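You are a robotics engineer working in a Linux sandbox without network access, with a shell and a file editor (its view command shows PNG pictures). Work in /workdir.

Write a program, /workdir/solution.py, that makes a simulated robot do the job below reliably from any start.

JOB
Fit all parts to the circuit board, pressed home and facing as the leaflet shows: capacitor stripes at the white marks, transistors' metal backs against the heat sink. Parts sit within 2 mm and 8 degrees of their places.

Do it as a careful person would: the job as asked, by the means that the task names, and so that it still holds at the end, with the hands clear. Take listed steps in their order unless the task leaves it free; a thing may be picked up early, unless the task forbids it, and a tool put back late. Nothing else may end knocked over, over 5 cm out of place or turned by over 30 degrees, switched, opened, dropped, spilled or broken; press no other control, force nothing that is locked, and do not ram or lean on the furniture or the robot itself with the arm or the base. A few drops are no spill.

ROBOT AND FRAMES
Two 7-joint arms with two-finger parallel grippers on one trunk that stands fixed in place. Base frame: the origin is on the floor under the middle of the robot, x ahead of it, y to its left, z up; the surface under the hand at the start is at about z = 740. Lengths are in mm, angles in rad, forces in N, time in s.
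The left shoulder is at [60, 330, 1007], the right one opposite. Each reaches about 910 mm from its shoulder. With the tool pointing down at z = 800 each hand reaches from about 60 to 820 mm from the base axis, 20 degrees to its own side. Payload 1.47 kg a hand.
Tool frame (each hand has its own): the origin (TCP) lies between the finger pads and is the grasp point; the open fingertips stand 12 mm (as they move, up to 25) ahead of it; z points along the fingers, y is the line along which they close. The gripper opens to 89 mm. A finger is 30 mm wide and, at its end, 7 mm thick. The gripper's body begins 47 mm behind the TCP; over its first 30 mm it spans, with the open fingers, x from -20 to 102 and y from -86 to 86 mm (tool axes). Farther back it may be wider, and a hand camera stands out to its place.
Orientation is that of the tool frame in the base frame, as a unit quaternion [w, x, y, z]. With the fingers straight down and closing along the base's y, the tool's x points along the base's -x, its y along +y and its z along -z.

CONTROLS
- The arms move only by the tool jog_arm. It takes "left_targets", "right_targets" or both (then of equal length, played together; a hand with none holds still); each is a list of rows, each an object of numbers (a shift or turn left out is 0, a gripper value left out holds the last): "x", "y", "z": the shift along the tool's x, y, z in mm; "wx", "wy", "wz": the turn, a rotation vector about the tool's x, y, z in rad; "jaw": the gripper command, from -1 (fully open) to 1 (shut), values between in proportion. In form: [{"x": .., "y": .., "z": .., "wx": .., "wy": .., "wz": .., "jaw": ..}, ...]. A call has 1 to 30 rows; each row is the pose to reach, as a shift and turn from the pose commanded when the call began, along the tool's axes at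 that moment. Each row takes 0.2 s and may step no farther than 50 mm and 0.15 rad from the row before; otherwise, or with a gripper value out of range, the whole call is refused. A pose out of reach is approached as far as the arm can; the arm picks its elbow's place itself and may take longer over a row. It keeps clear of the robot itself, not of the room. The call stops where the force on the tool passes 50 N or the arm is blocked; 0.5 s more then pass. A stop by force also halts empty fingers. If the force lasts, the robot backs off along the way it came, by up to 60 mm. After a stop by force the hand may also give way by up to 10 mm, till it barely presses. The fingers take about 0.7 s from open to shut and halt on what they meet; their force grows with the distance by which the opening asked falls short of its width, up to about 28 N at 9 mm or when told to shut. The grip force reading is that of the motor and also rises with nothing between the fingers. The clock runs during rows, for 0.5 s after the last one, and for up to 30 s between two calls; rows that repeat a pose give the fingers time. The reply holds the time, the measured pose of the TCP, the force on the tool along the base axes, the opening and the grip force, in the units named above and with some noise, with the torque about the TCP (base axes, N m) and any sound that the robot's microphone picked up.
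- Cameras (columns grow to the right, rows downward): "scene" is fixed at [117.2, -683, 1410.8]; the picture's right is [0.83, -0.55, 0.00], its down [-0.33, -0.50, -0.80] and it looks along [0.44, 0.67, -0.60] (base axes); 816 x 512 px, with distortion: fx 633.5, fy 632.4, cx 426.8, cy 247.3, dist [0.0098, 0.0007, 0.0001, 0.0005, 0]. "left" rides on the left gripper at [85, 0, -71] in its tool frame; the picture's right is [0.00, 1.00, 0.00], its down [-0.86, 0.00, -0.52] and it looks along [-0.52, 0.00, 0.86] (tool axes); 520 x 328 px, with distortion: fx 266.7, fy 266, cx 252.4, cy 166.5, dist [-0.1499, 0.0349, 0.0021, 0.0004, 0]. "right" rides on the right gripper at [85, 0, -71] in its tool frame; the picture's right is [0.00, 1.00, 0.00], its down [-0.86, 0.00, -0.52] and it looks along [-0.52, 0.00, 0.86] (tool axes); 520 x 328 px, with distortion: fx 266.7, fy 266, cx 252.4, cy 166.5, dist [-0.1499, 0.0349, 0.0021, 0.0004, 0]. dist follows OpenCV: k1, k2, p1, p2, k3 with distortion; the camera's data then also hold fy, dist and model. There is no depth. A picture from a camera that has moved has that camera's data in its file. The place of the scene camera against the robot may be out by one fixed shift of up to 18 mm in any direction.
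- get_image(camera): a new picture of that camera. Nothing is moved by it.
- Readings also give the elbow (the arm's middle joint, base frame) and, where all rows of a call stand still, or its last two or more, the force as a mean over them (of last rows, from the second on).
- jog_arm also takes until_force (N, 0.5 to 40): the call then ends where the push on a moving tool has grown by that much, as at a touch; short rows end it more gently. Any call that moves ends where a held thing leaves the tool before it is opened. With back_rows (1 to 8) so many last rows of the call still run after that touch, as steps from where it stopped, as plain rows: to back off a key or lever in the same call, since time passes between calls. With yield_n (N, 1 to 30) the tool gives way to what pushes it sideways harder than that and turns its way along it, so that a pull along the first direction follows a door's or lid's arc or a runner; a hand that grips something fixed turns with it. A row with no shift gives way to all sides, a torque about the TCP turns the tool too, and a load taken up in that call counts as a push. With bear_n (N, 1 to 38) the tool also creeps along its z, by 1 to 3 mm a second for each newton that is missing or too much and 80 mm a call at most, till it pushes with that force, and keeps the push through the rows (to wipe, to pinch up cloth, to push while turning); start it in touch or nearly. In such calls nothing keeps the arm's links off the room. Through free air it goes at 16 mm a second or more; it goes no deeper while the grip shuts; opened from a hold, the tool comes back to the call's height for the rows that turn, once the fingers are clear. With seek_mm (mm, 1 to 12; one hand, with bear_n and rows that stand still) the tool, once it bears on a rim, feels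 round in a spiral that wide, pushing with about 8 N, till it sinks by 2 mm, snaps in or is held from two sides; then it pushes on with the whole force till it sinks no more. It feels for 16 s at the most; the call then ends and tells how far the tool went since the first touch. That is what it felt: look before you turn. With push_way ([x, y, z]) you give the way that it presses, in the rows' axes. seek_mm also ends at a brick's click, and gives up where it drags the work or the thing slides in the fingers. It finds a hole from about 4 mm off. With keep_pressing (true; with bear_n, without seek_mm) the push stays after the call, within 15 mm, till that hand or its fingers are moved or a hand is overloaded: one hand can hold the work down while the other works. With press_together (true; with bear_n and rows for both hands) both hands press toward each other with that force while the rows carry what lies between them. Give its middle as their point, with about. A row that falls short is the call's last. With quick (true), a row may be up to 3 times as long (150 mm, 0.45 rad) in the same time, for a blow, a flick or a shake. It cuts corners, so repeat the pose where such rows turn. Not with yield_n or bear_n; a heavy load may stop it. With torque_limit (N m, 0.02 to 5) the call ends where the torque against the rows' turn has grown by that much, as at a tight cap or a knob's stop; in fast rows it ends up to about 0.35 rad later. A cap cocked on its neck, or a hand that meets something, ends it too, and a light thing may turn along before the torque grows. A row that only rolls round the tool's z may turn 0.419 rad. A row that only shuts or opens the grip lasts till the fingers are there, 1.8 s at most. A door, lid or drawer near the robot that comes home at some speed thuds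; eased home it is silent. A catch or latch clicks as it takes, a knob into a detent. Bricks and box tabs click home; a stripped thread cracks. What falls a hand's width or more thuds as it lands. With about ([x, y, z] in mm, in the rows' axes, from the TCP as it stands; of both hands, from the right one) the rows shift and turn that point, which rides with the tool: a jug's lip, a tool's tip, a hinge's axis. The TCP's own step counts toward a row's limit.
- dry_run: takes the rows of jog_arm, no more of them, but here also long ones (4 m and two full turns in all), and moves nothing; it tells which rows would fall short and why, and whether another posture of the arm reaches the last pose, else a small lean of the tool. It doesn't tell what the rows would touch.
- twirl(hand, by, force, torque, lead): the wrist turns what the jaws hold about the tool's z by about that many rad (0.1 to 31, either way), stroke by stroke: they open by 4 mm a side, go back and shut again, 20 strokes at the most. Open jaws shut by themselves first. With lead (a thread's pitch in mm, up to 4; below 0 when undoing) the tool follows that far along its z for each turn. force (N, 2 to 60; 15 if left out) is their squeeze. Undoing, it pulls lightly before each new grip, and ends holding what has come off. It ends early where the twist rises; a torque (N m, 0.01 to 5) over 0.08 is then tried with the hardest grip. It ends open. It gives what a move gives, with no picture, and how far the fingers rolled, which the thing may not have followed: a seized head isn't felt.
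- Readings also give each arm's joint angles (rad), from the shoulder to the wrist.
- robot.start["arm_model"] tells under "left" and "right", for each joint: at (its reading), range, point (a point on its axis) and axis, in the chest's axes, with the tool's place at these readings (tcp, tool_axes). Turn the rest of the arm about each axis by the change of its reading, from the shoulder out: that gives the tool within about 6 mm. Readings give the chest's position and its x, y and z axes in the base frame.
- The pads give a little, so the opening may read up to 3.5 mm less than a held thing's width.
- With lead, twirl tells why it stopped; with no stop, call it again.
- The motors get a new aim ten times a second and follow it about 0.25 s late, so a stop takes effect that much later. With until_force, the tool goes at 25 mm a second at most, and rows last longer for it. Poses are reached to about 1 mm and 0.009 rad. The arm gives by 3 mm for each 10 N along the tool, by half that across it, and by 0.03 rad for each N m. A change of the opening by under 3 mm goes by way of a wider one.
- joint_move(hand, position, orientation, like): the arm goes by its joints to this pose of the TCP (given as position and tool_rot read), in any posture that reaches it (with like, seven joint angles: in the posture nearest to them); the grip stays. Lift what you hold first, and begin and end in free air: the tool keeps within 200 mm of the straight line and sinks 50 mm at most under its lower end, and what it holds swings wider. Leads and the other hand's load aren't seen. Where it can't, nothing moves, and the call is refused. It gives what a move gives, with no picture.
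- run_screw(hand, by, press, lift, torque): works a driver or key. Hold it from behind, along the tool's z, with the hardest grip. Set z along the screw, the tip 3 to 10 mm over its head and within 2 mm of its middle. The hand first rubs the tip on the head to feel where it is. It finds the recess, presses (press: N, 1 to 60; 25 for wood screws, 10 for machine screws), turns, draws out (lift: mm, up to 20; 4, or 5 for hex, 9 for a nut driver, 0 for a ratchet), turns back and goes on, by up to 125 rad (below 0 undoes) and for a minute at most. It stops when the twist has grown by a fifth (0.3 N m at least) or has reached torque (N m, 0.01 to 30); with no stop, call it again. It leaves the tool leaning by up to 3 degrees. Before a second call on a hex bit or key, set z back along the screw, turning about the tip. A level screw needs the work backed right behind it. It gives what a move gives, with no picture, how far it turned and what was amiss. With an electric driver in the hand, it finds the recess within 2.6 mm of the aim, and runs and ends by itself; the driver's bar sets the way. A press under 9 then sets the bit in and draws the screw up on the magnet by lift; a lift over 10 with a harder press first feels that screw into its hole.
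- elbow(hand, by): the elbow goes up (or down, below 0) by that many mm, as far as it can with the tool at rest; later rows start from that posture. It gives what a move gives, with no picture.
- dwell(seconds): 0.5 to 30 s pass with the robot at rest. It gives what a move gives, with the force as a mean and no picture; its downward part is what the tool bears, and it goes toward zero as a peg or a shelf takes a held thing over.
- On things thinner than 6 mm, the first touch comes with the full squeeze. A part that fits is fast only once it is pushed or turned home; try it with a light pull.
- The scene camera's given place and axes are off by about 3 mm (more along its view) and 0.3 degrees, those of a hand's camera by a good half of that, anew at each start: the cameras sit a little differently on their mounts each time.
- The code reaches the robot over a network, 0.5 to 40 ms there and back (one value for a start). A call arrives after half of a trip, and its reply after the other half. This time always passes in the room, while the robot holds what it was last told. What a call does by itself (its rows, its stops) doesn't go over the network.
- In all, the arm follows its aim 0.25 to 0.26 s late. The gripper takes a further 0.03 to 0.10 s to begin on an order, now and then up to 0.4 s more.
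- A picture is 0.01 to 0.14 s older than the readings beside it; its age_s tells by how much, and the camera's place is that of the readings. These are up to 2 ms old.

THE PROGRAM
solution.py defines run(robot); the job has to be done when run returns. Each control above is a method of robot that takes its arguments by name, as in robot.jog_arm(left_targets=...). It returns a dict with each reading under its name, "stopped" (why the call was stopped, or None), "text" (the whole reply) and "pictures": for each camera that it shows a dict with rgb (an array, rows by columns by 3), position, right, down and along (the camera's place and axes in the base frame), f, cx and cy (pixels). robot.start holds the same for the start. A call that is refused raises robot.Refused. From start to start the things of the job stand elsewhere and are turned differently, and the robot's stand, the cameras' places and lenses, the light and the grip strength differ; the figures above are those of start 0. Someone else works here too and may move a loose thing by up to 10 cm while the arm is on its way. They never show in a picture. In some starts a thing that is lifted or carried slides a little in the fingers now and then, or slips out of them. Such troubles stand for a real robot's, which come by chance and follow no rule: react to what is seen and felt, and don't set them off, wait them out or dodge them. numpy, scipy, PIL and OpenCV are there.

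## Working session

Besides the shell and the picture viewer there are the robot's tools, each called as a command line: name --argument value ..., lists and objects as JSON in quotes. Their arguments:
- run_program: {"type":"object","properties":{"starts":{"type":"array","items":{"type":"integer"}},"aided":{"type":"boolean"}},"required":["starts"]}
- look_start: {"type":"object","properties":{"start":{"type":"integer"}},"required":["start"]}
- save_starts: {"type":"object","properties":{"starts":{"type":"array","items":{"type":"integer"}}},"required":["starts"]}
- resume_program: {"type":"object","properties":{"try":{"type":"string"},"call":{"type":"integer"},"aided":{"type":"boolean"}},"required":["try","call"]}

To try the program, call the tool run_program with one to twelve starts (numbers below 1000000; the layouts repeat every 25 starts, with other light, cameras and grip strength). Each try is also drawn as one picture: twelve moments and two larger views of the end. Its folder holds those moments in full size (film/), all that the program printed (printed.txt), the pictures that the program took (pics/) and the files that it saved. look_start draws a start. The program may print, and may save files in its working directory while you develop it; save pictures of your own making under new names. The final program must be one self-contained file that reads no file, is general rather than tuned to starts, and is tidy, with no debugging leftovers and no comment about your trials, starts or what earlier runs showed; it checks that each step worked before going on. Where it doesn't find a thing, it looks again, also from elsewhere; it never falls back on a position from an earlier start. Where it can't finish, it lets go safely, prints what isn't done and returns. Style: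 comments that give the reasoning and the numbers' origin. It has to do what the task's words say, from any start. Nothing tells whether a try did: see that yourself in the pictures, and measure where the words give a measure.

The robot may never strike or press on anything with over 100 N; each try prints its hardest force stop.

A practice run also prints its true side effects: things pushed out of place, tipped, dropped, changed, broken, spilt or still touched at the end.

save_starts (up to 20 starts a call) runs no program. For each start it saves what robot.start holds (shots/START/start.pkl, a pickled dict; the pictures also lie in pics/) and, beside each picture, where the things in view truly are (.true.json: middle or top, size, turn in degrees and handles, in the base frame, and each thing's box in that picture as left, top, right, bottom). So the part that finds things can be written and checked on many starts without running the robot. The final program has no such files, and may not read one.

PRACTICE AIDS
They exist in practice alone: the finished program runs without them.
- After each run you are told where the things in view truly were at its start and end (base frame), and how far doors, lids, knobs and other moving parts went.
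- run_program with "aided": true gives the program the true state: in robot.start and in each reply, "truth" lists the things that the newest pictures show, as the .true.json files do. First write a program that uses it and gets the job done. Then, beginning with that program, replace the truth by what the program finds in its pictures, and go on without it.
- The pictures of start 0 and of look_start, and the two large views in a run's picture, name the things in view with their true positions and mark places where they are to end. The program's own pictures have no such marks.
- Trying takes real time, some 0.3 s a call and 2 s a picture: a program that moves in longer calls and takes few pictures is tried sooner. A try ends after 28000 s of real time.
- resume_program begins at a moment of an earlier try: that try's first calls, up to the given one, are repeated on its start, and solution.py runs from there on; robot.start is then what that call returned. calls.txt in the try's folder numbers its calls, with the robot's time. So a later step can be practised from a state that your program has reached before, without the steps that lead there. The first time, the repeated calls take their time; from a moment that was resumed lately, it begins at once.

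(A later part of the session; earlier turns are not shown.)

```bash
cd /workdir; cat src/m6*.py src/m7*.py
```

```text
# ---------------------------------------------------------------- the workplace

class Cell:
    """The robot, and all that is known about the things on the bench."""

    def __init__(self, robot):
        self.robot, self.readings = robot, robot.start
        self.left, self.right = self.arms = [Arm(self, "left"), Arm(self, "right")]
        self.left.other, self.right.other = self.right, self.left
        self.kinds, self.parts = kinds_in_order(), []
        self.gone = {}  # for a kind, where a part of it was before it fell or was moved
        self.blanks = []  # kinds and places where a part was thought to be, and wasn't
        self.snapped = False  # whether a part was heard to snap home
        self.bench = self.leaflet = np.zeros((0, 4, 4))
        # Where the hands don't go for lack of knowledge: at first, low over the bench and into its far half.
        self.unexplored = np.array([box((200, 1200), (-900, 900), (-90, 60)), box((660, 1200), (-900, 900), (0, 260))])

    def command(self, name, **arguments):
        """Moves the robot, and notices a snap or a part that has left the fingers."""
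        reply = self.readings = getattr(self.robot, name)(**arguments)
        self.snapped |= "snap" in reply["text"]
        arm = self.holder()
        if arm and arm.width < 0.5 * arm.held_width - 0.3:
            arm.held.pose = arm.tool @ arm.grip
            self.forget(arm.held)
            arm.held = None
            raise Setback("it slipped out of the fingers")
        if name == "joint_move" and "left the tool" in (reply["stopped"] or "") and not arm:
            return self.command(name, **arguments)  # late news of a slip that was noticed before
        return reply

    def holder(self):
        return next((arm for arm in self.arms if arm.held), None)

    def forget(self, part):
        self.parts.remove(part)
        self.gone[part.kind] = np.r_[part.middle[:2], support(part.middle) + 10]

    def fixed(self):
        """The bench, the leaflet and the scene camera."""
        camera = apply(inv(self.right.base), self.robot.start["pictures"]["scene"]["position"])
        return np.concatenate([self.bench, self.leaflet, box(*(camera[:, None] + [-40, 40]))[None]])

    def things(self, but=None):
        """The boxes of all that stands on the bench."""
        held = [arm.held for arm in self.arms]
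        return np.concatenate([self.fixed()] + [p.boxes() for p in self.parts if p is not but and p not in held])

    def obstacles(self):
        return np.concatenate([self.things(), self.unexplored])

    def loose(self, but):
        return np.concatenate([np.zeros((0, 4, 4))] + [p.boxes() for p in self.parts if not p.fitted and p is not but])

    def nearer_arm(self, point):
        return min(self.arms, key=lambda arm: norm(point - arm.shoulder))

    def find_board(self):
        """Looks from above till the board shows, and takes its frame for both arms."""
        for arm in self.arms:
            arm.draw_elbow_in()
        for x, y, lean in ((420, 0, -12), (420, -150, 0), (420, 150, 0), (330, 0, -25), (520, 0, -20)):
            arm = self.left if y > 0 else self.right
            # The camera is on the robot's side of the hand, so that it looks down and ahead.
            T = pose(turn(-rad(lean) * Y) @ DOWN, (x, y, 320))
            for picture in arm.photograph_from([T], arm.solve(T[None])[0]):
                for board in rough_board_poses(picture)[:1]:
                    for a in self.arms:
                        a.set_frames(a.base @ board, a.mount)
                    self.bench = np.concatenate([BENCH, ROOM])
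                    # The leaflet stands somewhere behind the tray.
                    behind = placed(shift((170, 0, TABLE)) @ pose(LEAFLET_LEAN), box((0, 200), (-630, 630), (0, 310))[None])
                    self.unexplored = np.concatenate([LOOSE_LAYER, behind])
                    return arm
        raise Setback("the circuit board was not found")

    def calibrate(self, arm):
        """Five views of the board with the wrist turned far apart fix the camera's place on the hand."""
        pictures, taken = [], []
        for count in (5, 3, 3):
            T, views, q, cost = arm.viewpoints(np.zeros(3), 215, (0, 15, 30))
            features = np.c_[T[:, :3, 0], 1.5 * views]
            k = spread_out(features, cost - 3 * views[:, 2] ** 2, count, taken, 2.0)
            taken += list(features[k])
            pictures += arm.photograph_from(T[k], q[k])
            if calibrate(arm, pictures) >= 4:
                return pictures
        raise Setback(f"the {arm.side} camera could not be calibrated on the board")

    def overview(self, arm, scatter=0.0):
        """Pictures of the arm's half of the bench, each from another side than its neighbours."""
        poses, joints, taken = [], [], []
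        for x, y in ((-130, 70), (-130, 230), (-120, 400), (20, 420), (-10, 300), (0, 170), (150, 70), (160, 230), (150, 390)):
            place = np.array([x, arm.sign * y, MAT_TOP]) + RANDOM.normal(0, scatter, 3) * (1, 1, 0)
            T, views, q, cost = arm.viewpoints(place, 250, (0, 20))
            for k in spread_out(views, cost - 3 * views[:, 2] ** 2 + RANDOM.normal(0, scatter / 60, len(T)), 1, taken[-2:], 0.6):
                poses.append(T[k])
                joints.append(q[k])
                taken.append(views[k])
        return arm.photograph_from(poses, joints)

    def survey(self):
        """Finds the board, the leaflet and the parts."""
        first, pictures = self.find_board(), []
        for arm in (first, first.other):
            pictures += self.calibrate(arm)[::3]
            own = self.overview(arm)
            arm.balance = colour_balance(own)
            pictures += own
        T, sureness = find_leaflet(pictures)
        if sureness > 0.5:
            self.leaflet, self.unexplored = placed(T, LEAFLET), LOOSE_LAYER
        self.take_stock(pictures)

    def take_stock(self, pictures):
        """Finds all loose parts anew in pictures of the whole bench."""
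        self.parts, self.blanks = [p for p in self.parts if p.fitted], []
        wanted = {kind: len(kind.homes) - sum(p.kind is kind for p in self.parts) for kind in self.kinds}
        self.parts += find_parts(wanted, pictures, self.things())

    def bench_pictures(self):
        return self.overview(self.left, 35) + self.overview(self.right, 35)

    def close_pictures(self, place, radius, count=3):
        """Pictures of a place from different sides, as close as the open hand can safely come."""
        arm, pictures = self.nearer_arm(place), []
        for arm, distance in itertools.product((arm, arm.other), 165 + 0.65 * radius + np.array([0, 50])):
            T, views, q, cost = arm.viewpoints(place, distance)
            others = self.things()
            others = others[norm(others[:, :3, 3] - place, axis=1) > 0.6 * radius]
            # Views that something stands in the way of cost more.
            cost += [3 * np.mean(cast(eye, unit(place + 8 * AROUND[100::20] - eye), others)[0] < distance - radius)
                     for eye in apply(T, CAMERA)]
            k = spread_out(views, cost + RANDOM.normal(0, 0.3, len(T)), count - len(pictures))
            pictures += arm.photograph_from(T[k], q[k])
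            if len(pictures) == count:
                break
        return pictures

    def look_at(self, part, least):
        """Measures a loose part and its neighbours from close by; False, and forgotten, if it isn't there."""
        pictures = []
        for _ in range(2):  # a second look where the first leaves doubt
            pictures += self.close_pictures(part.middle, part.kind.radius)
            for p in self.parts:
                if p is not part and not p.fitted and norm(p.middle - part.middle) < p.kind.radius + part.kind.radius + 30:
                    fit = locate(p.kind, p.middle, pictures, self.things(but=p), seeds=[p.pose])
                    p.pose = fit.pose if fit and fit.quality > 0.9 else p.pose
            fit = locate(part.kind, part.middle, pictures, self.things(but=part), seeds=[part.pose])
            if not fit or fit.quality < 0.5 or fit.quality > 1.1 and fit.lead > SURE / 3:
                break
        if fit and fit.quality > least:
            part.pose, part.lead = fit.pose, fit.lead
            return True
        self.give_up(part)
        return False

    def give_up(self, part):
        self.blanks.append((part.kind, part.middle))
        self.forget(part)

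    def search(self, kind, pictures, least):
        """A part that these pictures hint at and a close look bears out, or None."""
        for part in find_parts({kind: 3}, pictures, self.things(), 0.6, [at for k, at in self.blanks if k is kind]):
            self.parts.append(part)
            there = self.look_at(part, least)
            self.gone.pop(kind, None)
            if there:
                return part
        return None

    def known_part(self, kind, least):
        """A loose part of this kind, of those seen so far. One that is gone can't be far, and may be in the way."""
        while True:
            if kind in self.gone:
                part = (self.search(kind, self.close_pictures(self.gone.pop(kind), 140, 4), least)
                        or self.search(kind, self.bench_pictures(), least))
                if part:
                    return part
            parts = [p for p in self.parts if p.kind is kind and not p.fitted]
            if not parts:
                return None
            # What lies on the board goes first, then what lies clear of the others.
            part = min(parts, key=lambda p: p.setbacks - 9 * (support(p.middle) > FOAM_TOP)
                       - gaps(p.boxes()[None], self.loose(p), 15)[0] / 20)
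            if self.look_at(part, least):
                return part

    def next_part(self, kind):
        """A loose part of this kind, just measured; None if none is found on the whole bench."""
        part = self.known_part(kind, 0.9)
        for least in (0.9, 0.8, 0.65):  # the later, the poorer a likeness is worth a try
            if not part:
                pictures = self.bench_pictures()
                self.take_stock(pictures)  # it may have been taken for something else
                part = self.known_part(kind, least) or self.search(kind, pictures, least)
        return part


# ---------------------------------------------------------------- choosing grasps
# A grasp is the tool's pose in the part's frame, the width held and a cost. Costs are in
# one loose unit: 1 is about what a lean of 35 degrees or a 4 mm shallow grip adds in risk.

GRASP = np.dtype([("pose", float, (4, 4)), ("width", float), ("cost", float)])
PASS_COST = 2.5  # of handing a part from one hand to the other
ABOVE = 52.0  # so high over its home, a part's pins clear the heat sink, the tallest part
PICK_SPARE, RELEASE_SPARE = 2.5, 1.3  # the least that each finger stands off a part when the hand is open


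def grasp_list(rows):
    return np.array(rows, GRASP).view(np.recarray)


def joined(*lists):
    return np.concatenate(lists).view(np.recarray)


def with_costs(grasps, cost):
    grasps = grasps.copy()
    grasps.cost = cost
    return grasps


def sample(grasps, count):
    """Some of the grasps that are possible: the cheapest, and others of every sort."""
    grasps = grasps[np.isfinite(grasps.cost)]
    order = np.argsort(grasps.cost)
    return grasps[np.r_[order[:count // 4], RANDOM.permutation(order[count // 4:])][:count]]


def hands(T, widths, spare):
    """The boxes of hands at these tool poses, with all that they sweep when opened by spare a side."""
    boxes = np.empty((len(T), len(hand_boxes(OPEN)), 4, 4))
    for width in set(widths):
        boxes[widths == width] = placed(T[widths == width], hand_boxes(width, width + 2 * spare))
    return boxes


def without_clashes(kind, grasps):
    """Nothing but the pads may touch the part; its boxes are up to 1.5 mm too large where it is round."""
    return grasps[gaps(hands(grasps.pose, grasps.width + 3.2, 0)[:, :4], kind.boxes, 1) > 0]


@functools.cache
def square_grasps(kind):
    """Grasps on opposite faces: every 15 degrees round each closing axis, at several depths and side shifts."""
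    rows = []
    for axis, width, bulk, extra in kind.holds:
        points = (np.indices((9, 9, 9)).reshape(3, -1).T / 4 - 1) * bulk[3, :3] @ bulk[:3, :3].T
        points = points[abs(points @ axis) < 0.01]
        for z in turn(rad(np.arange(0, 360, 15))[:, None] * axis) @ (X if abs(axis[2]) > 0.5 else Z):
            R = facing(z, np.cross(axis, z))
            across, _, along = (points @ R).T
            half, deep = across.max(), 2 * along.max()
            sides = [0, 17, -17, 36, -36] if half > 40 else [0] + [
                s * (half + PAD_HALF - covered) for covered in (7, 10, 14, 19) if covered < 2 * half - 3 for s in (1, -1)]
            for side, depth in itertools.product(sides, {*np.minimum([5.5, 7, 9, 12, 16, 21], deep + 4), deep - 1.6, deep - 2.3}):
                end = depth - deep / 2
                inside = np.minimum(np.minimum(end - along, along - end + 30), PAD_HALF - abs(across - side))
                if inside.max() > np.clip(deep - 2.5, 1, 3.5) and depth < 30:
                    touched = points[inside > 0]
                    length = np.sqrt(12 * touched.var(0).sum()) + 0.1
                    lever = norm(bulk[:3, 3] + touched.mean(0) - kind.middle)
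                    cost = extra + 4 / inside.max() + 6 / length + lever / 40
                    T = pose(R, bulk[:3, 3] + R @ (side, 0, end - tip(width)))
                    rows += [(T, width, cost), (T @ pose(turn(np.pi * Z)), width, cost)]
    return without_clashes(kind, grasp_list(rows))


def rough_grasps(part):
    """Grasps from above on whatever sticks out, for a part whose faces can't be got at. It will turn in them."""
    kind, rows = part.kind, []
    points = np.r_[kind.edges[:, :3], kind.points[kind.few]]
    # The headings count from the part's most level axis, so that some of them are square to it.
    level = part.pose[:3, np.argmin(abs(part.pose[2, :3]) - 0.3 * Y * (kind.radius > 50))]
    turns = turn(np.arctan2(level[1], level[0]) * Z) @ downward_turns((0, 12, 22, 33, 45), 90 if kind.radius > 50 else 15)
    sides = (0, 17, -17, 36, -36) if kind.radius > 50 else (0, 9, -9, 16, -16)
    for R in part.pose[:3, :3].T @ turns[abs(turns[:, 2, 1]) < 0.4]:
        p = (points - kind.middle) @ R
        for side, depth in itertools.product(sides, (2.7, 3.6, 5, 7, 10, 14, 20)):
            end = p[:, 2].min() + depth
            inside = np.minimum(end - p[:, 2], PAD_HALF - abs(p[:, 0] - side))
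            near, firm = p[inside > -1, 1], p[inside > min(2.5, depth / 2)]
            # The widest points must lie well inside the pads, and so nearly opposite that friction holds.
            if len(firm) and max(5, np.ptp(near) - 1) < np.ptp(firm[:, 1]) < 70:
                a, b = (firm[s * firm[:, 1] > (s * firm[:, 1]).max() - 0.7].mean(0) for s in (1, -1))
                width, skew = np.ceil(np.ptp(near)), norm((a - b)[::2]) / (a - b)[1]
                T = pose(R, kind.middle + R @ (side, (near.max() + near.min()) / 2, end - tip(width)))
                rows += [(T, width, 3 + 8 * skew + 10 / depth + norm(a + b) / 40)] * int(skew < 0.6)
    return grasp_list(rows)


def lean(T):
    return np.arccos(np.clip(-T[..., 2, 2], -1, 1))


def hovering(arm, T):
    """The pose that a hand comes to a grasp from: above all loose parts, and easier to reach."""
    return shift(15 * Z + 15 * unit((arm.shoulder - T[..., :3, 3]) * (1, 1, 0))) @ T @ shift(-55 * Z)


def reach_costs(arm, P, grasps, picking, obstacles):
    """What it costs to pick up or to fit a part at P with these grasps; inf where it can't be done.

    obstacles: sets of boxes, each with the least gap that the open hand must leave to it.
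    """
    T = P @ grasps.pose
    most_lean, spare, before = (62, PICK_SPARE, hovering(arm, T)) if picking else (48, RELEASE_SPARE, shift(ABOVE * Z) @ T)
    cost = np.where(lean(T) < rad(most_lean), grasps.cost + (lean(T) / rad(35)) ** 2, np.inf)
    for boxes, least in obstacles:
        k = np.flatnonzero(np.isfinite(cost))
        if len(k) and len(boxes):
            near = boxes[gaps(boxes[:, None], box(*(P[:3, 3, None] + [-330, 330]))[None], 1) < 1]
            gap = gaps(hands(T[k], grasps.width[k], spare), near, 4)
            cost[k] += np.where(gap > least, 0.06 * (4 - gap) ** 2 + 3 * (gap < 1), np.inf)
    # Solving for the joints is slow, so only the 150 best and 350 others are tried.
    k = np.argsort(cost)[:np.isfinite(cost).sum()]
    k = np.r_[k[:150], RANDOM.permutation(k[150:])[:350]]
    total, awkward = np.full(len(cost), np.inf), np.zeros(len(cost))
    for poses in (T, before):
        q, more = arm.solve(poses[k])
        awkward[k] += more / 2
        k = k[np.isfinite(more) & (gaps(arm.links(q), obstacles[0][0], 15) >= 15)]
    total[k] = cost[k] + awkward[k]
    return total


def passing_costs(givers, takers):
    """For each pair of grasps, the taker's cost plus that of passing; inf where the jaws would meet."""
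    def jaws(grasps):
        boxes = grasps.pose @ shift((tip(grasps.width)[:, None] - 20) * Z)
        boxes[:, 3, :3] = np.array([PAD_HALF, 6.5, 20]) + grasps.width[:, None] / 2 * Y
        return boxes[:, None]

    i, j = np.indices((len(givers), len(takers))).reshape(2, -1)
    # The hands' bodies need their fingers to point at least 70 degrees apart.
    apart = np.arccos(np.clip((givers.pose[i, :3, 2] * takers.pose[j, :3, 2]).sum(1), -1, 1))
    gap = np.full(len(i), -1.0)
    k = np.flatnonzero(apart > rad(70))
    gap[k] = gaps(jaws(givers)[i[k]], jaws(takers)[j[k]], 5)
    cost = PASS_COST + takers.cost[j] + 0.1 * (5 - gap) ** 2 + 0.3 * abs(apart - rad(105))
    return np.where(gap > 1.8, cost, np.inf).reshape(len(givers), len(takers))


class Plan:
    """The ways to bring a part of one kind to one home, as things stand on the board."""

    def __init__(self, cell, kind, home):
        self.cell, self.kind, self.home = cell, kind, home
        self.hard = np.concatenate([cell.fixed()] + [p.boxes() for p in cell.parts if p.fitted])
        self.grasps, self.known_takers = square_grasps(kind), {}
        self.fitters = {arm: sample(with_costs(self.grasps, self.fitting_costs(arm, self.grasps).min(0)), 160)
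                        for arm in cell.arms}

    def fitting_costs(self, arm, grasps, least=1.2):
        """Of pressing the part home with these grasps, for each way that it may face."""
        off_centre = norm(apply(grasps.pose, 18 * Z)[:, :2], axis=1) / 40
        return np.array([reach_costs(arm, self.home @ way, grasps, False, [(self.hard, least)]) + off_centre
                         for way in self.kind.ways])

    def takers(self, arm):
        """Grasps with which this arm may take the part over: to fit it, or to hand it back."""
        if arm not in self.known_takers:
            grasps = sample(self.grasps, 400)
            back = passing_costs(grasps, self.fitters[arm.other]).min(1, initial=np.inf)
            self.known_takers[arm] = joined(self.fitters[arm], sample(with_costs(grasps, grasps.cost + back), 140))
        return self.known_takers[arm]

    def picks(self, arm, part, grasps):
        """Those of the grasps that pick the part up, the best first, with the cost of the whole way home."""
        # The fingers may brush other loose parts aside.
        hard = np.concatenate([self.hard, arm.other.resting_room()])
        costs = reach_costs(arm, part.pose, grasps, True, [(hard, 1.2), (self.cell.loose(part), -4)])
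        grasps = sample(with_costs(grasps, costs), 400)
        onward = self.fitting_costs(arm, with_costs(grasps, 0)).min(0)
        if len(grasps) and (grasps.cost + onward).min() > 4:
            onward = np.minimum(onward, passing_costs(grasps, self.takers(arm.other)).min(1, initial=np.inf))
        # A part that can't be brought home from where it lies can still be laid down elsewhere.
        grasps.cost += np.minimum(onward, 15)
        return grasps[np.argsort(grasps.cost)]

    def best_pick(self, part):
        """The arm and the grasp to pick the part up with. Grasps like those that failed on it cost more."""
        best = None
        for rough in (False, True):
            if rough and best and best[1].cost < 14:
                break
            grasps = rough_grasps(part) if rough else self.grasps
            for failed in part.failed_grasps:
                grasps = with_costs(grasps, grasps.cost + 3 * (abs(grasps.pose[:, :3, 1] @ failed[:3, 1]) > 0.9)
                                    * (1 + (grasps.pose[:, :3, 2] @ failed[:3, 2] > 0.9)) / 2)
            for arm in self.cell.arms:
                for grasp in self.picks(arm, part, grasps)[:1]:
                    if not best or grasp.cost < best[1].cost:
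                        best = arm, grasp
        if not best:
            raise Setback("no hand can get at it")
        return best

    def handover(self, giver, held):
        """The best taker's grasp for a part held so, and the part's pose for the handover; or None."""
        takers = self.takers(giver.other)
        takers = with_costs(takers, passing_costs(held, takers)[0])
        takers = takers[np.isfinite(takers.cost)]
        takers = takers[gaps(hands(takers.pose, takers.width, 4), hands(held.pose, held.width, 4)[0], 2) > 1.5]
        for taker in takers[np.argsort(takers.cost)][:12]:
            P = meeting_pose(giver, held[0], taker, self.kind)
            if P is not None:
                return taker, P
        return None


def stations(holder, count):
    """A choice of places for the hands to meet, and their costs.

    As a part may slip, the best are low over the nearer foam pad, far from the board and the bench's edge.
    """
    places = np.array(list(itertools.product((-130, -70, -10, 40), (-250, -195, -100, 0, 100, 195, 250),
                                             (70, 95, 130, 180))), float)
    x, y, z = places.T
    floor = support(places)
    cost = (z / 100 + np.maximum(0, -x) / 130 + 1.3 * (floor > FOAM_TOP) + 0.2 * (floor < FOAM_TOP)
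            + abs(y - holder.tool[1, 3]) / 700)
    k = RANDOM.choice(len(places), count, p=np.exp(-cost) / np.exp(-cost).sum())
    return places[k], cost[k]


def meeting_pose(giver, given, taken, kind):
    """A pose of the part in which both arms reach their grasps, each coming from its own side; or None."""
    a, b = given.pose[:3, 2], taken.pose[:3, 2]
    # Turned so, the fingers form a V that opens upward; it may also lean and swivel.
    V = facing(-giver.sign * Y, -Z) @ facing(a - b, a + b + (0.003, 0.002, 0.001)).T
    leans = np.arange(0, 360, 30) if norm(a + b) < 0.8 else np.arange(-60, 61, 20)
    R = np.array([turn(rad(swivel) * Z) @ turn(rad(tip_over) * X) @ turn(rad(roll) * Y) @ V
                  for swivel in (-30, 0, 30) for tip_over in (-20, 0, 20) for roll in leans])
    places, cost = stations(giver, 300)
    R = RANDOM.choice(R, len(places))
    P = pose(R, places - R @ kind.middle)
    obstacles, bodies = giver.cell.obstacles(), []
    for arm, grasp, back in ((giver.other, taken, 60), (giver, given, 60), (giver.other, taken, 0), (giver, given, 0)):
        T = P @ grasp.pose @ shift(-back * Z)
        q, awkward = arm.solve(T)
        body = arm.body(q, T, hand_boxes(grasp.width, grasp.width + 12))
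        keep = np.isfinite(awkward) & (gaps(body, obstacles, 25) > 24)
        P, cost, bodies = P[keep], (cost + awkward / 2 + lean(T) ** 2 / 8)[keep], [b[keep] for b in bodies + [body]]
    # The last five boxes are the wrist and the links.
    cost[np.minimum(gaps(bodies[2][:, -5:], bodies[3]), gaps(bodies[3][:, -5:], bodies[2])) < 20] = np.inf
    return P[cost.argmin()] if np.isfinite(cost).any() else None
```

```bash
cd /workdir; cat dev/x_dev.py dev/lg.py dev/ins.py dev/res.py dev/build.py dev/ed.py; ls runs; ls runs/017_start3
```

```text
# ===== development logging =====
import pickle,time,traceback,os,sys
np.set_printoptions(suppress=True,precision=2,linewidth=200)
NAMES={'power transistor':'transistor','heat sink':'heat sink','capacitor':'capacitor','relay':'relay','choke coil':'choke','screw terminal':'terminal','yellow blade fuse':'yellow fuse','orange blade fuse':'orange fuse','logic card':'logic card'}
class D: log=None; truth=[]; n=0; cell=None; fits=[]; pics=[]; depth=0; t0=time.time(); setbacks=[]; stage=[]; counts={}
def L(*a): print(f"{D.cell.readings['time_s']:6.0f}",' '*len(D.stage),*a,file=D.log,flush=True)
def terr(kind,T):
    c=(kind.corners.max(0)+kind.corners.min(0))/2; b=D.cell.right.base[:3,3]
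    b0=np.r_[np.round((b[:2]-[45,11])/50)*50+[45,11],770.]
    ts=[t for t in D.truth if NAMES.get(t['name'])==kind.name]
    if not ts: return ''
    t=min(ts,key=lambda t:norm(apply(T,c)+b0-t['centre'])); best=None
    for W in kind.ways:
        R=(T@W)[:3,:3]@turn(-np.pi/2*Z)
        e=(np.degrees(np.arctan2(R[1,0],R[0,0]))-t['yaw']+180)%360-180,np.degrees(np.arccos(np.clip(R[2,2],-1,1)))-t['tilt']
        if best is None or abs(e[0])<abs(best[0]): best=e
    return f"ERR{(apply(T,c)+b0-t['centre']).round(1)} yaw{best[0]:.0f} tilt{best[1]:.0f}({t['tilt']})"
def fs(f): return f"q{f.quality:.2f} c{f.colour:.2f}{f.colours.round(1)} o{f.outline:.2f} lead{min(9999,getattr(f,'lead',0)):.0f}"
def dp(kind,A,B): return f"d{(apply(A,kind.middle)-apply(B,kind.middle)).round(1)} {np.degrees(angle(inv(A)@B)):.1f}deg"
def wrap(owner,name,before=None,after=None):
    g=globals(); f=getattr(owner,name) if owner else g[name]
    def w(*a,**k):
        if before: L(name,before(*a,**k))
        D.stage.append(name); D.counts[name]=D.counts.get(name,0)+1
        try: r=f(*a,**k)
        except Setback as e:
            if not hasattr(e,'seen'): e.seen=1; L('SETBACK',e); D.setbacks.append(f"{D.now}@{D.cell.readings['time_s']:.0f} {name}: {e}")
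            raise
        finally: D.stage.pop()
        if after:
            s=after(r,*a,**k)
            if s: L('=',name,s)
        return r
    setattr(owner,name,w) if owner else g.__setitem__(name,w)
D.now='survey'
def save_state(cell,tag):
    st=cell.robot.start
    with open('states.pkl','ab') as f: pickle.dump(dict(tag=tag,n=D.n,arms={a.side:(a.base,a.mount,a.balance,a.parked) for a in cell.arms},leaflet=cell.leaflet,unexplored=cell.unexplored,
        parts=[(p.kind.name,p.pose,p.home) for p in cell.parts],start={'arm_model':st['arm_model'],'chest axes':st['chest axes'],'chest position':st['chest position'],'pictures':{'scene':{'position':st['pictures']['scene']['position']}}},readings={k:v for k,v in cell.readings.items() if k not in('pictures','truth','arm_model')}),f)
def _fill(cell,kind,home):
    r=_fill2(cell,kind,home); save_state(cell,D.now); return r+f" call {D.n}"
def _fill2(cell,kind,home): D.now=f"{kind.name}{[id(h) for h in kind.homes].index(id(home))+1}"; return f"######## {D.now} cpu {time.process_time():.0f} real {time.time()-D.t0:.0f}"
def gdesc(g): return f"w{g.width:.1f} cost{g.cost:.1f} z{g.pose[:3,2].round(1)} y{g.pose[:3,1].round(1)} tip{apply(g.pose,tip(g.width)*Z).round(1)}"
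wrap(None,'fill',_fill)
wrap(Cell,'survey'); wrap(Cell,'look_at',lambda c,p,l:f"{p.kind.name} {p.middle.round()} z{p.pose[:3,2]}")
wrap(Cell,'next_part'); wrap(Cell,'search',lambda c,k,p,l:f'{k.name} {len(p)} pictures {l}'); wrap(Cell,'take_stock',None,lambda r,c,p:' '.join(['MISSING']+[k.name for k in c.kinds if len(k.homes)>sum(x.kind is k for x in c.parts)])); wrap(Plan,'best_pick'); wrap(Cell,'overview',lambda c,a,*s:a.side)
wrap(None,'find_leaflet',None,lambda r,p:f"{r[0][:3,3].round()} {r[1]:.2f}")
wrap(None,'locate',None,lambda r,k,*a,**kw:None if 'find_parts' in D.stage else 'none' if r is None else f"{k.name} {fs(r)} {dp(k,r.pose,kw['seeds'][0])} {terr(k,r.pose)}")
_FP=find_parts
def find_parts(*a,**k):
    g=_FP(*a,**k)
    while True:
        D.stage.append('find_parts')
        try: x=next(g,None)
        finally: D.stage.pop()
        if x is None: return
        L('found',f"{x.kind.name} {x.middle.round()} q{x.fit.quality:.1f} {terr(x.kind,x.pose)}"); yield x
_R=refine
def refine(kind,T,views,*a,**k):
    r=_R(kind,T,views,*a,**k)
    if D.stage[-1:]==['check_fitted']: L('there',fs(Fit(kind,*r)),dp(kind,r[0],T))
    return r
wrap(None,'pick_up',lambda a,p,g:f"{a.side} {gdesc(g)} lean{np.degrees(lean(p.pose@g.pose)):.0f}")
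wrap(None,'still_there',None,lambda r,*a:f"{r} {fs(D.lastfit)}")
wrap(None,'close_on',None,lambda r,a,T,w:f"width {a.width} of {w} off {(inv(T)@a.tool)[:3,3].round(1)}")
wrap(None,'inspect',lambda a:a.side,lambda r,a:terr(a.held.kind,a.tool@a.grip))
wrap(None,'fit_in_hand',None,lambda r,k,g,l,w,v:f"{fs(r)} {dp(k,r.pose,g)} w{w:.1f} y{r.pose[1,:3]}")
wrap(None,'hand_over',lambda a,g,P:f"from {a.side} {gdesc(g)} at {P[:3,3].round()}")
wrap(None,'press_home',lambda a,g:f"{a.side} lean{np.degrees(lean(g@inv(a.grip))):.0f}",lambda r,a,g:f"{r} {(inv(g)@a.tool@a.grip)[:3,3].round(1)} {np.degrees(angle(inv(g)@a.tool@a.grip)):.1f}deg")
for n in ('let_go','lay_down','recover','check_fitted'): wrap(None,n,lambda *a,**k:'')
_F=Fit.__init__
def _fi(s,*a): _F(s,*a); D.lastfit=s
Fit.__init__=_fi
_V=View.__init__
def _vi(s,picture,*a,**k): _V(s,picture,*a,**k); s.made=(picture.n,a,k)
View.__init__=_vi
_B=best_fit
def best_fit(kind,T,views,*a,**k):
    r=_B(kind,T,views,*a,**k)
    if 'find_parts' not in D.stage:
        with open('fits.pkl','ab') as f: pickle.dump(dict(kind=kind.name,now=D.now,stage=list(D.stage),t=D.cell.readings['time_s'],seed=T[0],views=[v.made for v in views],pose=r.pose,text=fs(r),widths=[a.width for a in D.cell.arms],truth=D.truth),f)
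    return r
def _photo(self):
    r=D.cell.robot.get_image(camera=self.side); D.n+=1; p=Picture(r['pictures'][self.side],self); p.n=D.n
    old=[t for t in D.truth if not any(u['name']==t['name'] and (norm(np.subtract(u['centre'],t['centre']))<12) for u in r.get('truth',[]))]
    D.truth=(old if D.now=='survey' else [])+list(r.get('truth',[]))
    with open('pics.pkl','ab') as f: pickle.dump(dict(n=D.n,side=self.side,shot={k:v for k,v in p.shot.items() if k!='rgb'},hands=p.hands,tool=self.tool,base=self.base,mount=self.mount,balance=self.balance,stage=list(D.stage),now=D.now,truth=r.get('truth',[])),f)
    return p
Arm.photograph=_photo
_C=Cell.command
LIMIT=4500
def _cmd(self,name,**k):
    if self.readings['time_s']>LIMIT: raise RuntimeError('too long')
    try: r=_C(self,name,**k)
    except Setback:
        D.n+=1; r=self.readings; L(f"#{D.n}",name,'DROP',[g.round() for g in self.gone.values()],[a.width for a in self.arms],str(r['stopped'])[:60]); raise
    except self.robot.Refused as e: L('REFUSED',name,str(e)[:170],*([getattr(self,k['hand']).joints,np.array(k['like']),bool(getattr(self,k['hand']).held)] if 'like' in k else [])); raise
    D.n+=1; s='left' if 'left_targets' in k or k.get('hand')=='left' else 'right'
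    if name=='joint_move' and abs(np.array(r[s+'_joint angles'])-k['like']).max()>0.4: L('POSTURE',s,np.array(r[s+'_joint angles']),np.array(k['like'])); D.setbacks.append('POSTURE')
    heard=[l for l in r['text'].split('\n') if 'heard' in l]
    if r['stopped'] or heard or D.stage[-1:]==['press_home'] or 'bear_n' in k:
        a=getattr(self,s); L(f"#{D.n}",name,s,'F',r[s+'_force'],'w',a.width,(a.tool@a.grip)[:3,3].round(1) if a.held else a.tool[:3,3].round(1),*heard,str(r['stopped'] or '').replace('the force on the tool changed by as much as was asked; the commanded pose now lies on the row\'s line, as far along as the tool got','FORCE')[:260])
    return r
Cell.command=_cmd
_I=Cell.__init__
def _ci(s,robot): _I(s,robot); D.cell=s
Cell.__init__=_ci
_run=run
STATE=None
def resumed(robot):
    import base64
    S=pickle.loads(base64.b64decode(STATE)); robot.start={**S['readings'],**S['start']}; D.n=S['n']
    def survey(cell):
        K={k.name:k for k in cell.kinds}; cell.bench=np.r_[BENCH,ROOM]; cell.leaflet=S['leaflet']; cell.unexplored=S['unexplored']
        for a in cell.arms: b,m,a.balance,a.parked=S['arms'][a.side]; a.set_frames(b,m)
        for name,T,home in S['parts']:
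            p=Part(K[name],T); cell.parts.append(p)
            if home is not None: p.home=[h for h in K[name].homes if np.allclose(h,home)][0]
    Cell.survey=survey
    global fill; f=fill; left=[STOP_AFTER]
    def fill(cell,kind,home):
        if any(p.home is home for p in cell.parts) or left[0]<=0: return None
        left[0]-=1; return f(cell,kind,home)
def run(robot):
    D.log=open('log.txt','w')
    if STATE: resumed(robot)
    try: _run(robot)
    except Exception: print(traceback.format_exc()[-900:]); print(traceback.format_exc(),file=D.log,flush=True)
    import resource
    print('sim',round(D.cell.readings['time_s']),'real',round(time.time()-D.t0),'cpu',round(time.process_time()),'MB',resource.getrusage(0).ru_maxrss//1024,'calls',D.n,'insp',D.counts.get('inspect'),'|',' | '.join(D.setbacks)[:900])
# lg.py run from to : compact log
import sys,re
L=open(f'/workdir/runs/{sys.argv[1]}/log.txt').read().split('\n'); a,b=float(sys.argv[2]),float(sys.argv[3]); out=[]
for l in L:
    m=re.match(r'\s*(\d+) (.*)',l)
    if not m or not a<=int(m[1])<=b: continue
    s=' '.join(m[2].split())
    if s in('let_go','recover','= find_parts','check_fitted') or re.search(r'F \[.*\]$',s) and len(sys.argv)<5: continue
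    s=re.sub(r'stopped in row \d+ \(\w+ hand\): ','',s); s=s.replace('; the commanded pose is now the measured one','').replace('jog_arm ','').replace('it sank and bears again, or is held from two sides','SANK').replace('. ',' ').replace('.]',']').replace('[ ','[').replace('= ','').replace('still_there','st')
    print(m[1],s[:200])
# ins.py TRY : one line per insertion
import sys,re,glob
for f in sorted(glob.glob(f'/workdir/runs/{sys.argv[1]}_*/log.txt')):
    print('==',f.split('/')[3]); now=''; cur=None; fih=''; err=''
    for l in open(f):
        s=' '.join(l.split()); m=re.search(r'#### ([a-z ]+\d)',s)
        if m:
            now=m[1][:5]+m[1][-1]
            if cur: print(cur); cur=None
        if len(sys.argv)>2 and not any(now.startswith(k) for k in sys.argv[2:]): continue
        if '= fit_in_hand' in s: fih=re.search(r'q\S+',s)[0]+' '+re.search(r'lead\S+',s)[0]
        if '= inspect' in s: err=re.sub(r'\(\d+\)','',s.split('inspect')[1]).replace('ERR','').replace('. ',' ').replace('.]',']').replace('[ ','[')
        if re.match(r'\d+ press_home',s):
            if cur: print(cur)
            cur=f"{s.split()[0]} {now} {s.split()[2][0]}{s.split()[3][4:]} {fih}{err}:"
        m=re.search(r'jog_arm \w+ F \[(.*?)\] w \S+ \[(.*?)\] (\S.*)',s)
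        if m and cur and 'True' not in cur and 'False' not in cur:
            cur+=f" {'F' if 'FORCE' in m[3] else 'seek' if 'sank' in m[3] else '' if 'snap' in m[3] else m[3][-70:-45]}{'SNAP'*('snap' in m[3])}@{m[2].split()[-1]}"
        if '= press_home' in s and cur: cur+=' '+s.split('press_home ')[1].replace('. ',' ')
        if cur and '= locate' in s and 'True' in cur and '|' not in cur: cur+=' | '+' '.join(re.findall(r'q-?\d\S+|o0\S+|lead\S+|d\[.*deg',s)).replace('. ',' ')
    if cur: print(cur)
import sys,pickle,base64,os,glob
# res.py TRY tag [count]: builds solution.py for resume_program
def items(f):
    with open(f,'rb') as h:
        while True:
            try: yield pickle.load(h)
            except EOFError: return
if __name__=='__main__':
    S=[s for s in items(f'/workdir/runs/{sys.argv[1]}/states.pkl') if s['tag']==sys.argv[2]][0]
    os.system('python3 /workdir/dev/build.py x_dev.py')
    open('/workdir/solution.py','a').write(f"STATE={base64.b64encode(pickle.dumps(S))!r}\nSTOP_AFTER={int(sys.argv[3]) if len(sys.argv)>3 else 99}\n")
    print('call',S['n'])
import sys,glob
src=''.join(open(f).read() for f in sorted(glob.glob('/workdir/src/m*.py')))
open('/workdir/dev/lib.py','w').write(src)
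extra=''.join(open('/workdir/dev/'+f).read() for f in sys.argv[1:])
open('/workdir/solution.py','w').write(src+extra)
def sub(f,*pairs):
    f=__import__('glob').glob('/workdir/src/'+f+'*.py')[0] if f[0]=='m' else '/workdir/dev/'+f
    s=open(f).read()
    for a,b in pairs:
        assert s.count(a)==1,(f,a,s.count(a))
        s=s.replace(a,b)
    open(f,'w').write(s)
def between(f,start,end,new):
    f=__import__('glob').glob('/workdir/src/'+f+'*.py')[0] if f[0]=='m' else '/workdir/dev/'+f
    s=open(f).read(); a=s.index(start); b=s.index(end,a) if end else len(s)
    open(f,'w').write(s[:a]+new+s[b:])
003_start5
004_start5
005_start5
005_start6
005_start7
005_start8
006_start10
006_start5
007_start5
008_start5
009_start0
009_start1
009_start11
009_start18
009_start2
009_start22
009_start24
009_start3
009_start4
009_start7
009_start8
009_start9
010_start1
011_start1
012_start18
012_start8
013_start0
013_start22
013_start8
014_start8
015_start8
016_start1
016_start14
016_start17
016_start18
016_start22
016_start8
017_start0
017_start1
017_start10
017_start11
017_start12
017_start2
017_start3
017_start4
017_start5
017_start6
017_start7
017_start9
calls.txt
film
film.png
fits.pkl
log.txt
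pics
pics.pkl
printed.txt
solution.py
states.pkl
```

```bash
cd /workdir; python3 dev/ins.py 017 relay yello orang logic | cut -c1-230 | awk '/^==/{c=0} {c++; if(c<=9) print}'
```

```text
== 017_start0
973 relay1 l0 q1.13 lead137 [-0.3 -2.6 0 ] yaw0 tilt-1: F@16.6 seek@13.5 SNAP@10.1 True [ 0.9 -1.2 -0.4] 1.7deg | q1.30 o0.46 lead96 d[-0.5 -0.1 -1 ] 1.4deg
1498 yello1 r2 q1.39 lead295 [-0.6 0.5 -0.4] yaw0 tilt-1: F@19.3 seekSNAP@10.2 True [-0.6 1.6 -0.3] 0.6deg | q1.36 o0.48 lead339 d[-0.5 0.1 0.9] 180.0deg
1611 orang1 r1 q1.19 lead392 [0.4 0.4 -0.4] yaw-0 tilt1: F@19.5 seek@12.4 SNAP@10.6 True [0.5 1.3 0.1] 0.7deg | q1.24 o0.43 lead211 d[ 0.3 -0.2 0.3] 0.9deg
1696 logic1 l1 q1.47 lead570 [0.2 -1.8 0.5] yaw0 tilt-1: F@14.4 seekSNAP@8.5 True [ 0.6 -0.3 -0 ] 3.3deg | q1.08 o0.46 lead340 d[-1.2 1.1 0.1] 6.7deg
== 017_start1
1343 relay1 r1 q1.34 lead284 [-2 -0.5 0.2] yaw1 tilt1: F@19.4 seek@14.6 FSNAP@10.9 True [-0.7 0.4 0.4] 1.6deg | q1.35 o0.47 lead90 d[ 0.9 -0.1 0.6] 2.1deg
1794 yello1 r1 q0.86 lead243 [-2.8 -0.7 -0.2] yaw-1 tilt1: F@20.3 seek@12.5 SNAP@10.9 True [-1.9 -0.5 0.4] 1.0deg | q1.29 o0.45 lead330 d[0 0.3 1.3] 2.0deg
1951 orang1 r1 q1.04 lead262 [-2.2 -0.1 0.1] yaw-1 tilt1: F@20.3 False [-2.5 0.2 47.4] 0.4deg
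1995 orang1 r0 q1.16 lead194 [-1.5 -1 0.8] yaw-0 tilt0: F@10.3 False [-2.8 -0.5 45.4] 1.1deg
2032 orang1 r2 q0.87 lead185 [-3.6 -0.7 -0.5] yaw-1 tilt3: F@9.7 F@9.6 True [ 4.7 0.5 -0.9] 0.6deg | q0.71 o0.25 lead142 d[-13.4 -3.4 -12.4] 36.6deg
2656 logic1 l0 q1.77 lead1429 [0.4 -0.7 0.6] yaw-0 tilt1: False [-2.5 0.4 50.5] 0.2deg
2704 logic1 l1 q1.87 lead1176 [1 -1.4 1.2] yaw-0 tilt-0: F@6.5 True [ 0.7 -1.1 -2 ] 0.5deg | q1.81 o0.63 lead1463 d[-14.6 -2.2 -9.9] 90.9deg
2888 logic1 l1 q1.76 lead1440 [0.4 -0.7 1.4] yaw-0 tilt-0: F@7.2 F@7. True [ 1.9 -2.5 -1.5] 0.5deg | q1.05 o0.37 lead758 d[-10 -3.5 -5.5] 41.6deg
== 017_start10
1196 relay1 l1 q1.33 lead271 [-0.1 -0.7 1.8] yaw-1 tilt-0: F@19.8 seek@10.6 SNAP@7.5 True [ 0.4 -0.6 -3 ] 1.7deg | q1.30 o0.46 lead89 d[0.2 0.1 1.2] 1.4deg
1786 yello1 r1 q1.21 lead305 [-0.2 -1 1.5] yaw-0 tilt1: F@23.9 False [-1.6 -1 52 ] 0.3deg
1807 yello1 r0 q1.05 lead275 [0.8 -0.2 -0.7] yaw-0 tilt-1: F@17.5 seek@10.9 SNAP@9.3 True [ 1.9 1.1 -1.2] 1.0deg | q1.38 o0.48 lead18 d[1.7 0.5 0.7] 179.8deg
1898 orang1 l31 q1.37 lead452 [-0.2 -0.7 0.2] yaw-0 tilt-1: F@18.3 seek@11.5 SNAP@10. True [ 2.2 1.6 -0.5] 4.7deg | q1.24 o0.43 lead226 d[-0.3 -0.7 1.7] 179.8deg
1981 logic1 l1 q1.68 lead627 [-0 -0.8 1.7] yaw-0 tilt0: F@15.6 seek@10. False [-0.8 0.8 43 ] 0.3deg
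2023 logic1 l7 q1.72 lead582 [1.2 -2 2 ] yaw-0 tilt0: F@15.6 seek@10. False [-0.8 0.2 42.9] 0.2deg
2062 logic1 l11 q1.56 lead490 [0.3 -1.8 1.8] yaw0 tilt1: F@16.8 seek@9.4 False [ 0.6 0.4 43.5] 0.2deg
2102 logic1 l15 q1.55 lead488 [0.8 -0.2 1.1] yaw-1 tilt0: F@15.7 seekSNAP@10.5 True [ 0.3 -1 2 ] 1.0deg | q1.35 o0.47 lead667 d[-0 -0.1 0.3] 2.7deg
== 017_start11
2309 relay1 l1 q1.41 lead130 [-1 -1.2 1.1] yaw0 tilt-1: False [-0.4 2.1 46.2] 0.4deg
2359 relay1 l0 q1.38 lead187 [-1 -2.5 0.5] yaw-0 tilt0: False [-0.4 2.1 45.5] 0.9deg
2409 relay1 l1 q1.26 lead149 [-0.7 -2.4 0.1] yaw0 tilt-1: False [-0.9 2.2 46.1] 1.5deg
2462 relay1 l0 q1.26 lead157 [-0.7 -1.6 -0 ] yaw-0 tilt1: False [-0.1 2.6 46.3] 0.5deg
== 017_start12
1003 relay1 r1 q1.14 lead155 [-2.3 1.5 1.1] yaw-0 tilt-0: F@19.3 seek@12.4 SNAP@11. True [-1.3 -0.5 0.5] 3.2deg | q1.46 o0.51 lead97 d[-0.1 -0.1 0.8] 2.6deg
1525 yello1 r28 q1.14 lead634 [-0.7 2 -0.3] yaw0 tilt0: F@19. seek@14.2 SNAP@9.2 True [ 3 0.2 -1.3] 3.5deg | q1.43 o0.50 lead261 d[1.2 0.5 1.5] 4.2deg
1641 orang1 l0 q1.29 lead344 [0.3 0.9 3 ] yaw-1 tilt-0: F@22.5 seek@14.8 SNAP@13.3 True [2.3 1.7 2.8] 1.1deg | q1.44 o0.50 lead314 d[0.4 0 1.9] 179.5deg
1730 logic1 l1 q1.78 lead675 [-0.7 2.4 1.3] yaw-0 tilt0: F@16.8 seekSNAP@10.9 True [0.2 0.8 2.4] 1.0deg | q0.96 o0.43 lead96 d[-0.1 0.3 -0.4] 3.5deg
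== 017_start2
979 relay1 r2 q1.34 lead221 [1.3 -0.6 0.1] yaw1 tilt2: F@20.1 seek@14.9 F@14.8 False [-0.5 0.5 40.6] 0.4deg
1017 relay1 r1 q1.49 lead255 [0.8 1 -0.4] yaw0 tilt1: F@16.7 seek@13.8 SNAP@10.3 True [ 1.6 0.2 -0.2] 1.7deg | q1.38 o0.48 lead114 d[ 0.7 -0.1 1.3] 2.8deg
1605 yello1 r29 q1.01 lead364 [-0.1 -2.2 1.8] yaw-0 tilt-0: F@19.7 seekSNAP@10.9 True [ 0.8 -0.4 0.4] 6.1deg | q1.42 o0.50 lead385 d[-0.5 0 0.9] 1.2deg
1734 orang1 r13 q1.25 lead417 [1.3 -0.5 0.4] yaw1 tilt1: F@17.1 seek@11.2 SNAP@8.8 True [ 0.4 -0.3 -1.7] 0.9deg | q1.37 o0.48 lead413 d[-0.4 0.8 0.8] 179.8deg
1821 logic1 l0 q1.79 lead573 [0.6 -0.9 1 ] yaw-0 tilt1: F@17.9 seek@11. False [-1.6 0.1 41.7] 0.5deg
1866 logic1 l3 q1.92 lead730 [0.1 -0.5 1.3] yaw-0 tilt-0: F@15.5 seek@9.9 False [-0.2 -0.3 41.2] 0.3deg
1907 logic1 l3 q1.51 lead612 [-0.1 -1.6 1 ] yaw-1 tilt0: F@15.4 seek@9.4 False [-0.9 -0 42.2] 0.2deg
1949 logic1 l3 q1.89 lead642 [-0.1 -0.4 0.6] yaw1 tilt0: F@17.7 seek@9.7 False [-0.3 0.6 42.2] 0.5deg
== 017_start3
1214 relay1 r1 q1.48 lead194 [-0.9 -1.4 0.6] yaw0 tilt-0: F@19.2 False [-2.4 4.7 40.5] 0.6deg
1258 relay1 r2 q1.44 lead101 [-0.9 -0.3 0.5] yaw1 tilt-0: False [-1.9 -1.3 46.9] 0.3deg
1286 relay1 r2 q1.36 lead96 [-0.4 1 0.7] yaw1 tilt1: False [-0.6 -0.6 47.9] 0.5deg
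1312 relay1 r1 q1.63 lead197 [-0.3 0 0.6] yaw1 tilt0: F@25.9 False [-0.9 0.3 47.8] 0.5deg
1389 relay1 r0 q1.53 lead293 [0.2 -0.1 0.5] yaw1 tilt0: F@34.5 F@34.3 False [ 1.2 0.3 53.4] 0.2deg
1415 relay1 r0 q1.51 lead289 [0.1 1 0.3] yaw0 tilt0: F@33.8 F@33.8 False [ 1.5 -0.7 51.8] 0.1deg
1442 relay1 r2 q1.36 lead269 [-0.5 1.4 -0.4] yaw2 tilt-2: F@31.3 F@31.3 False [ 0.5 -0.8 52.1] 0.2deg
1470 relay1 r0 q1.71 lead262 [-0.8 1.2 -0.7] yaw-0 tilt0: F@29. F@29. False [ 0.6 -0.7 51.7] 0.3deg
== 017_start4
917 relay1 l1 q1.43 lead207 [-0.6 -0.4 1.1] yaw0 tilt-1: F@19. F@13.4 True [-0.3 0.5 2.9] 0.4deg | q1.49 o0.52 lead111 d[0.7 0.5 2.3] 2.9deg
1355 yello1 r29 q1.32 lead620 [0.7 0.2 -1.4] yaw1 tilt0: F@17.6 seek@13. SNAP@6. True [-4.3 1.3 -4.5] 4.0deg | q1.55 o0.54 lead259 d[0.6 0.4 0.7] 0.7deg
1431 orang1 l31 q1.62 lead676 [-1.9 -0.6 1 ] yaw-0 tilt0: F@20.7 seek@16.1 SNAP@5.4 True [ 4.2 0 -5.1] 3.8deg | q1.54 o0.56 lead284 d[ 0.9 -0.5 0.7] 0.3deg
1511 logic1 l1 q1.83 lead705 [0 -0.9 1.5] yaw-1 tilt0: F@15. seekSNAP@9. True [-0.2 0.5 0.5] 1.4deg | q1.41 o0.49 lead466 d[0.8 0.3 0.6] 4.1deg
== 017_start5
917 relay1 l5 q1.23 lead107 [-0.2 0.4 -1.5] yaw2 tilt-3: F@20.8 False [-0.7 1.3 46.3] 0.6deg
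1050 relay1 l0 q1.64 lead273 [-0.4 -1 -0.3] yaw0 tilt-0: F@18.8 False [ 0.4 -2.8 51.3] 0.8deg
1099 relay1 l1 q1.71 lead187 [-0.9 -1.5 -0.4] yaw-0 tilt-1: F@18.9 False [-6.9 -0.6 46.6] 1.6deg
1144 relay1 l1 q1.66 lead241 [-0.6 -0.6 0 ] yaw-0 tilt0: F@18.9 False [-2.5 2.1 45.5] 1.1deg
1189 relay1 l2 q1.61 lead283 [-0.5 -0.4 0.8] yaw-1 tilt0: F@20.1 False [ 0 3.1 45.3] 0.5deg
1283 relay1 l1 q1.62 lead173 [0.1 -0.7 0.1] yaw0 tilt-0: F@18.6 False [-3.7 -0.6 45.4] 1.2deg
1330 relay1 l0 q1.63 lead243 [-0.5 -0.1 -0.6] yaw-0 tilt-0: F@19.3 False [ 1.7 3.6 45.7] 1.0deg
1378 relay1 l1 q1.66 lead261 [0.3 -0.4 -1 ] yaw-1 tilt1: F@19.2 False [-1.8 2.4 43.9] 0.8deg
== 017_start6
985 relay1 l2 q1.33 lead190 [-0.6 -1.3 0.5] yaw-1 tilt0: F@19.8 F@13.1 True [-1.3 -0.1 2.6] 2.8deg | q1.49 o0.52 lead90 d[-0.9 -0.1 2.4] 2.5deg
2711 yello1 r31 q1.11 lead530 [2.2 0.6 -0.3] yaw6 tilt-3: F@20.5 seek@14.6 FSNAP@10.6 True [-1.9 -1.2 0.1] 5.1deg | q1.39 o0.48 lead279 d[-0.4 0.5 1.3] 179.9deg
2827 orang1 l1 q1.22 lead343 [-0.5 -0.3 1.4] yaw-0 tilt0: F@19.5 seekSNAP@11.9 True [ 0.8 -0.4 1.4] 0.7deg | q1.49 o0.52 lead311 d[ 0.2 -0.2 1 ] 179.9deg
2908 logic1 l1 q1.49 lead587 [-0.4 -1.7 1.9] yaw0 tilt1: F@16.3 seek@10.8 F@10.8 False [ 0.6 -0.2 47.3] 0.1deg
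2951 logic1 l2 q1.55 lead685 [-0.2 -0.3 1.6] yaw-0 tilt0: F@17.3 seek@11. F@10.8 F@10.8 True [-0.5 0.1 2.3] 3.1deg | q1.47 o0.51 lead467 d[0.5 1.9 0.3] 3.8deg
== 017_start7
1085 relay1 l1 q1.52 lead191 [-1 -2 0.3] yaw-1 tilt0: F@17.4 False [ 2.9 7.8 42.2] 1.2deg
1131 relay1 l1 q1.43 lead248 [0.4 -1.6 1.4] yaw-1 tilt-0: F@23.4 False [-5.9 8 43 ] 2.0deg
1175 relay1 l1 q1.43 lead241 [-0.4 -1.1 0.5] yaw-0 tilt-1: F@17. False [-1.1 2.9 46.8] 0.8deg
1222 relay1 l1 q1.52 lead230 [-0.4 -0.4 1.3] yaw-0 tilt-1:
1311 relay1 r1 q1.55 lead261 [1.4 0.7 -0.1] yaw0 tilt1: F@16.1 False [-5.8 -0.1 43.9] 0.6deg
1357 relay1 r5 q1.07 lead44 [0.4 0.7 -2.8] yaw-0 tilt-4: F@13.4 False [-1.4 0.4 48.1] 0.5deg
1404 relay1 r0 q1.41 lead92 [2.1 0.3 0.3] yaw0 tilt1: F@15.9 False [-1.3 -0.8 48.6] 0.5deg
1451 relay1 r3 q0.93 lead107 [1.5 -4.1 -6.4] yaw0 tilt1: F@14.9 @12.5 False [-0.1 -1.1 47.3] 0.5deg
== 017_start9
908 relay1 r14 q1.57 lead235 [-1 0.4 -0.8] yaw-1 tilt-1:
1042 relay1 l2 q1.34 lead207 [-0.2 0.5 0.2] yaw-1 tilt-2: F@22.5 False [-2.7 7.1 42.1] 1.1deg
```

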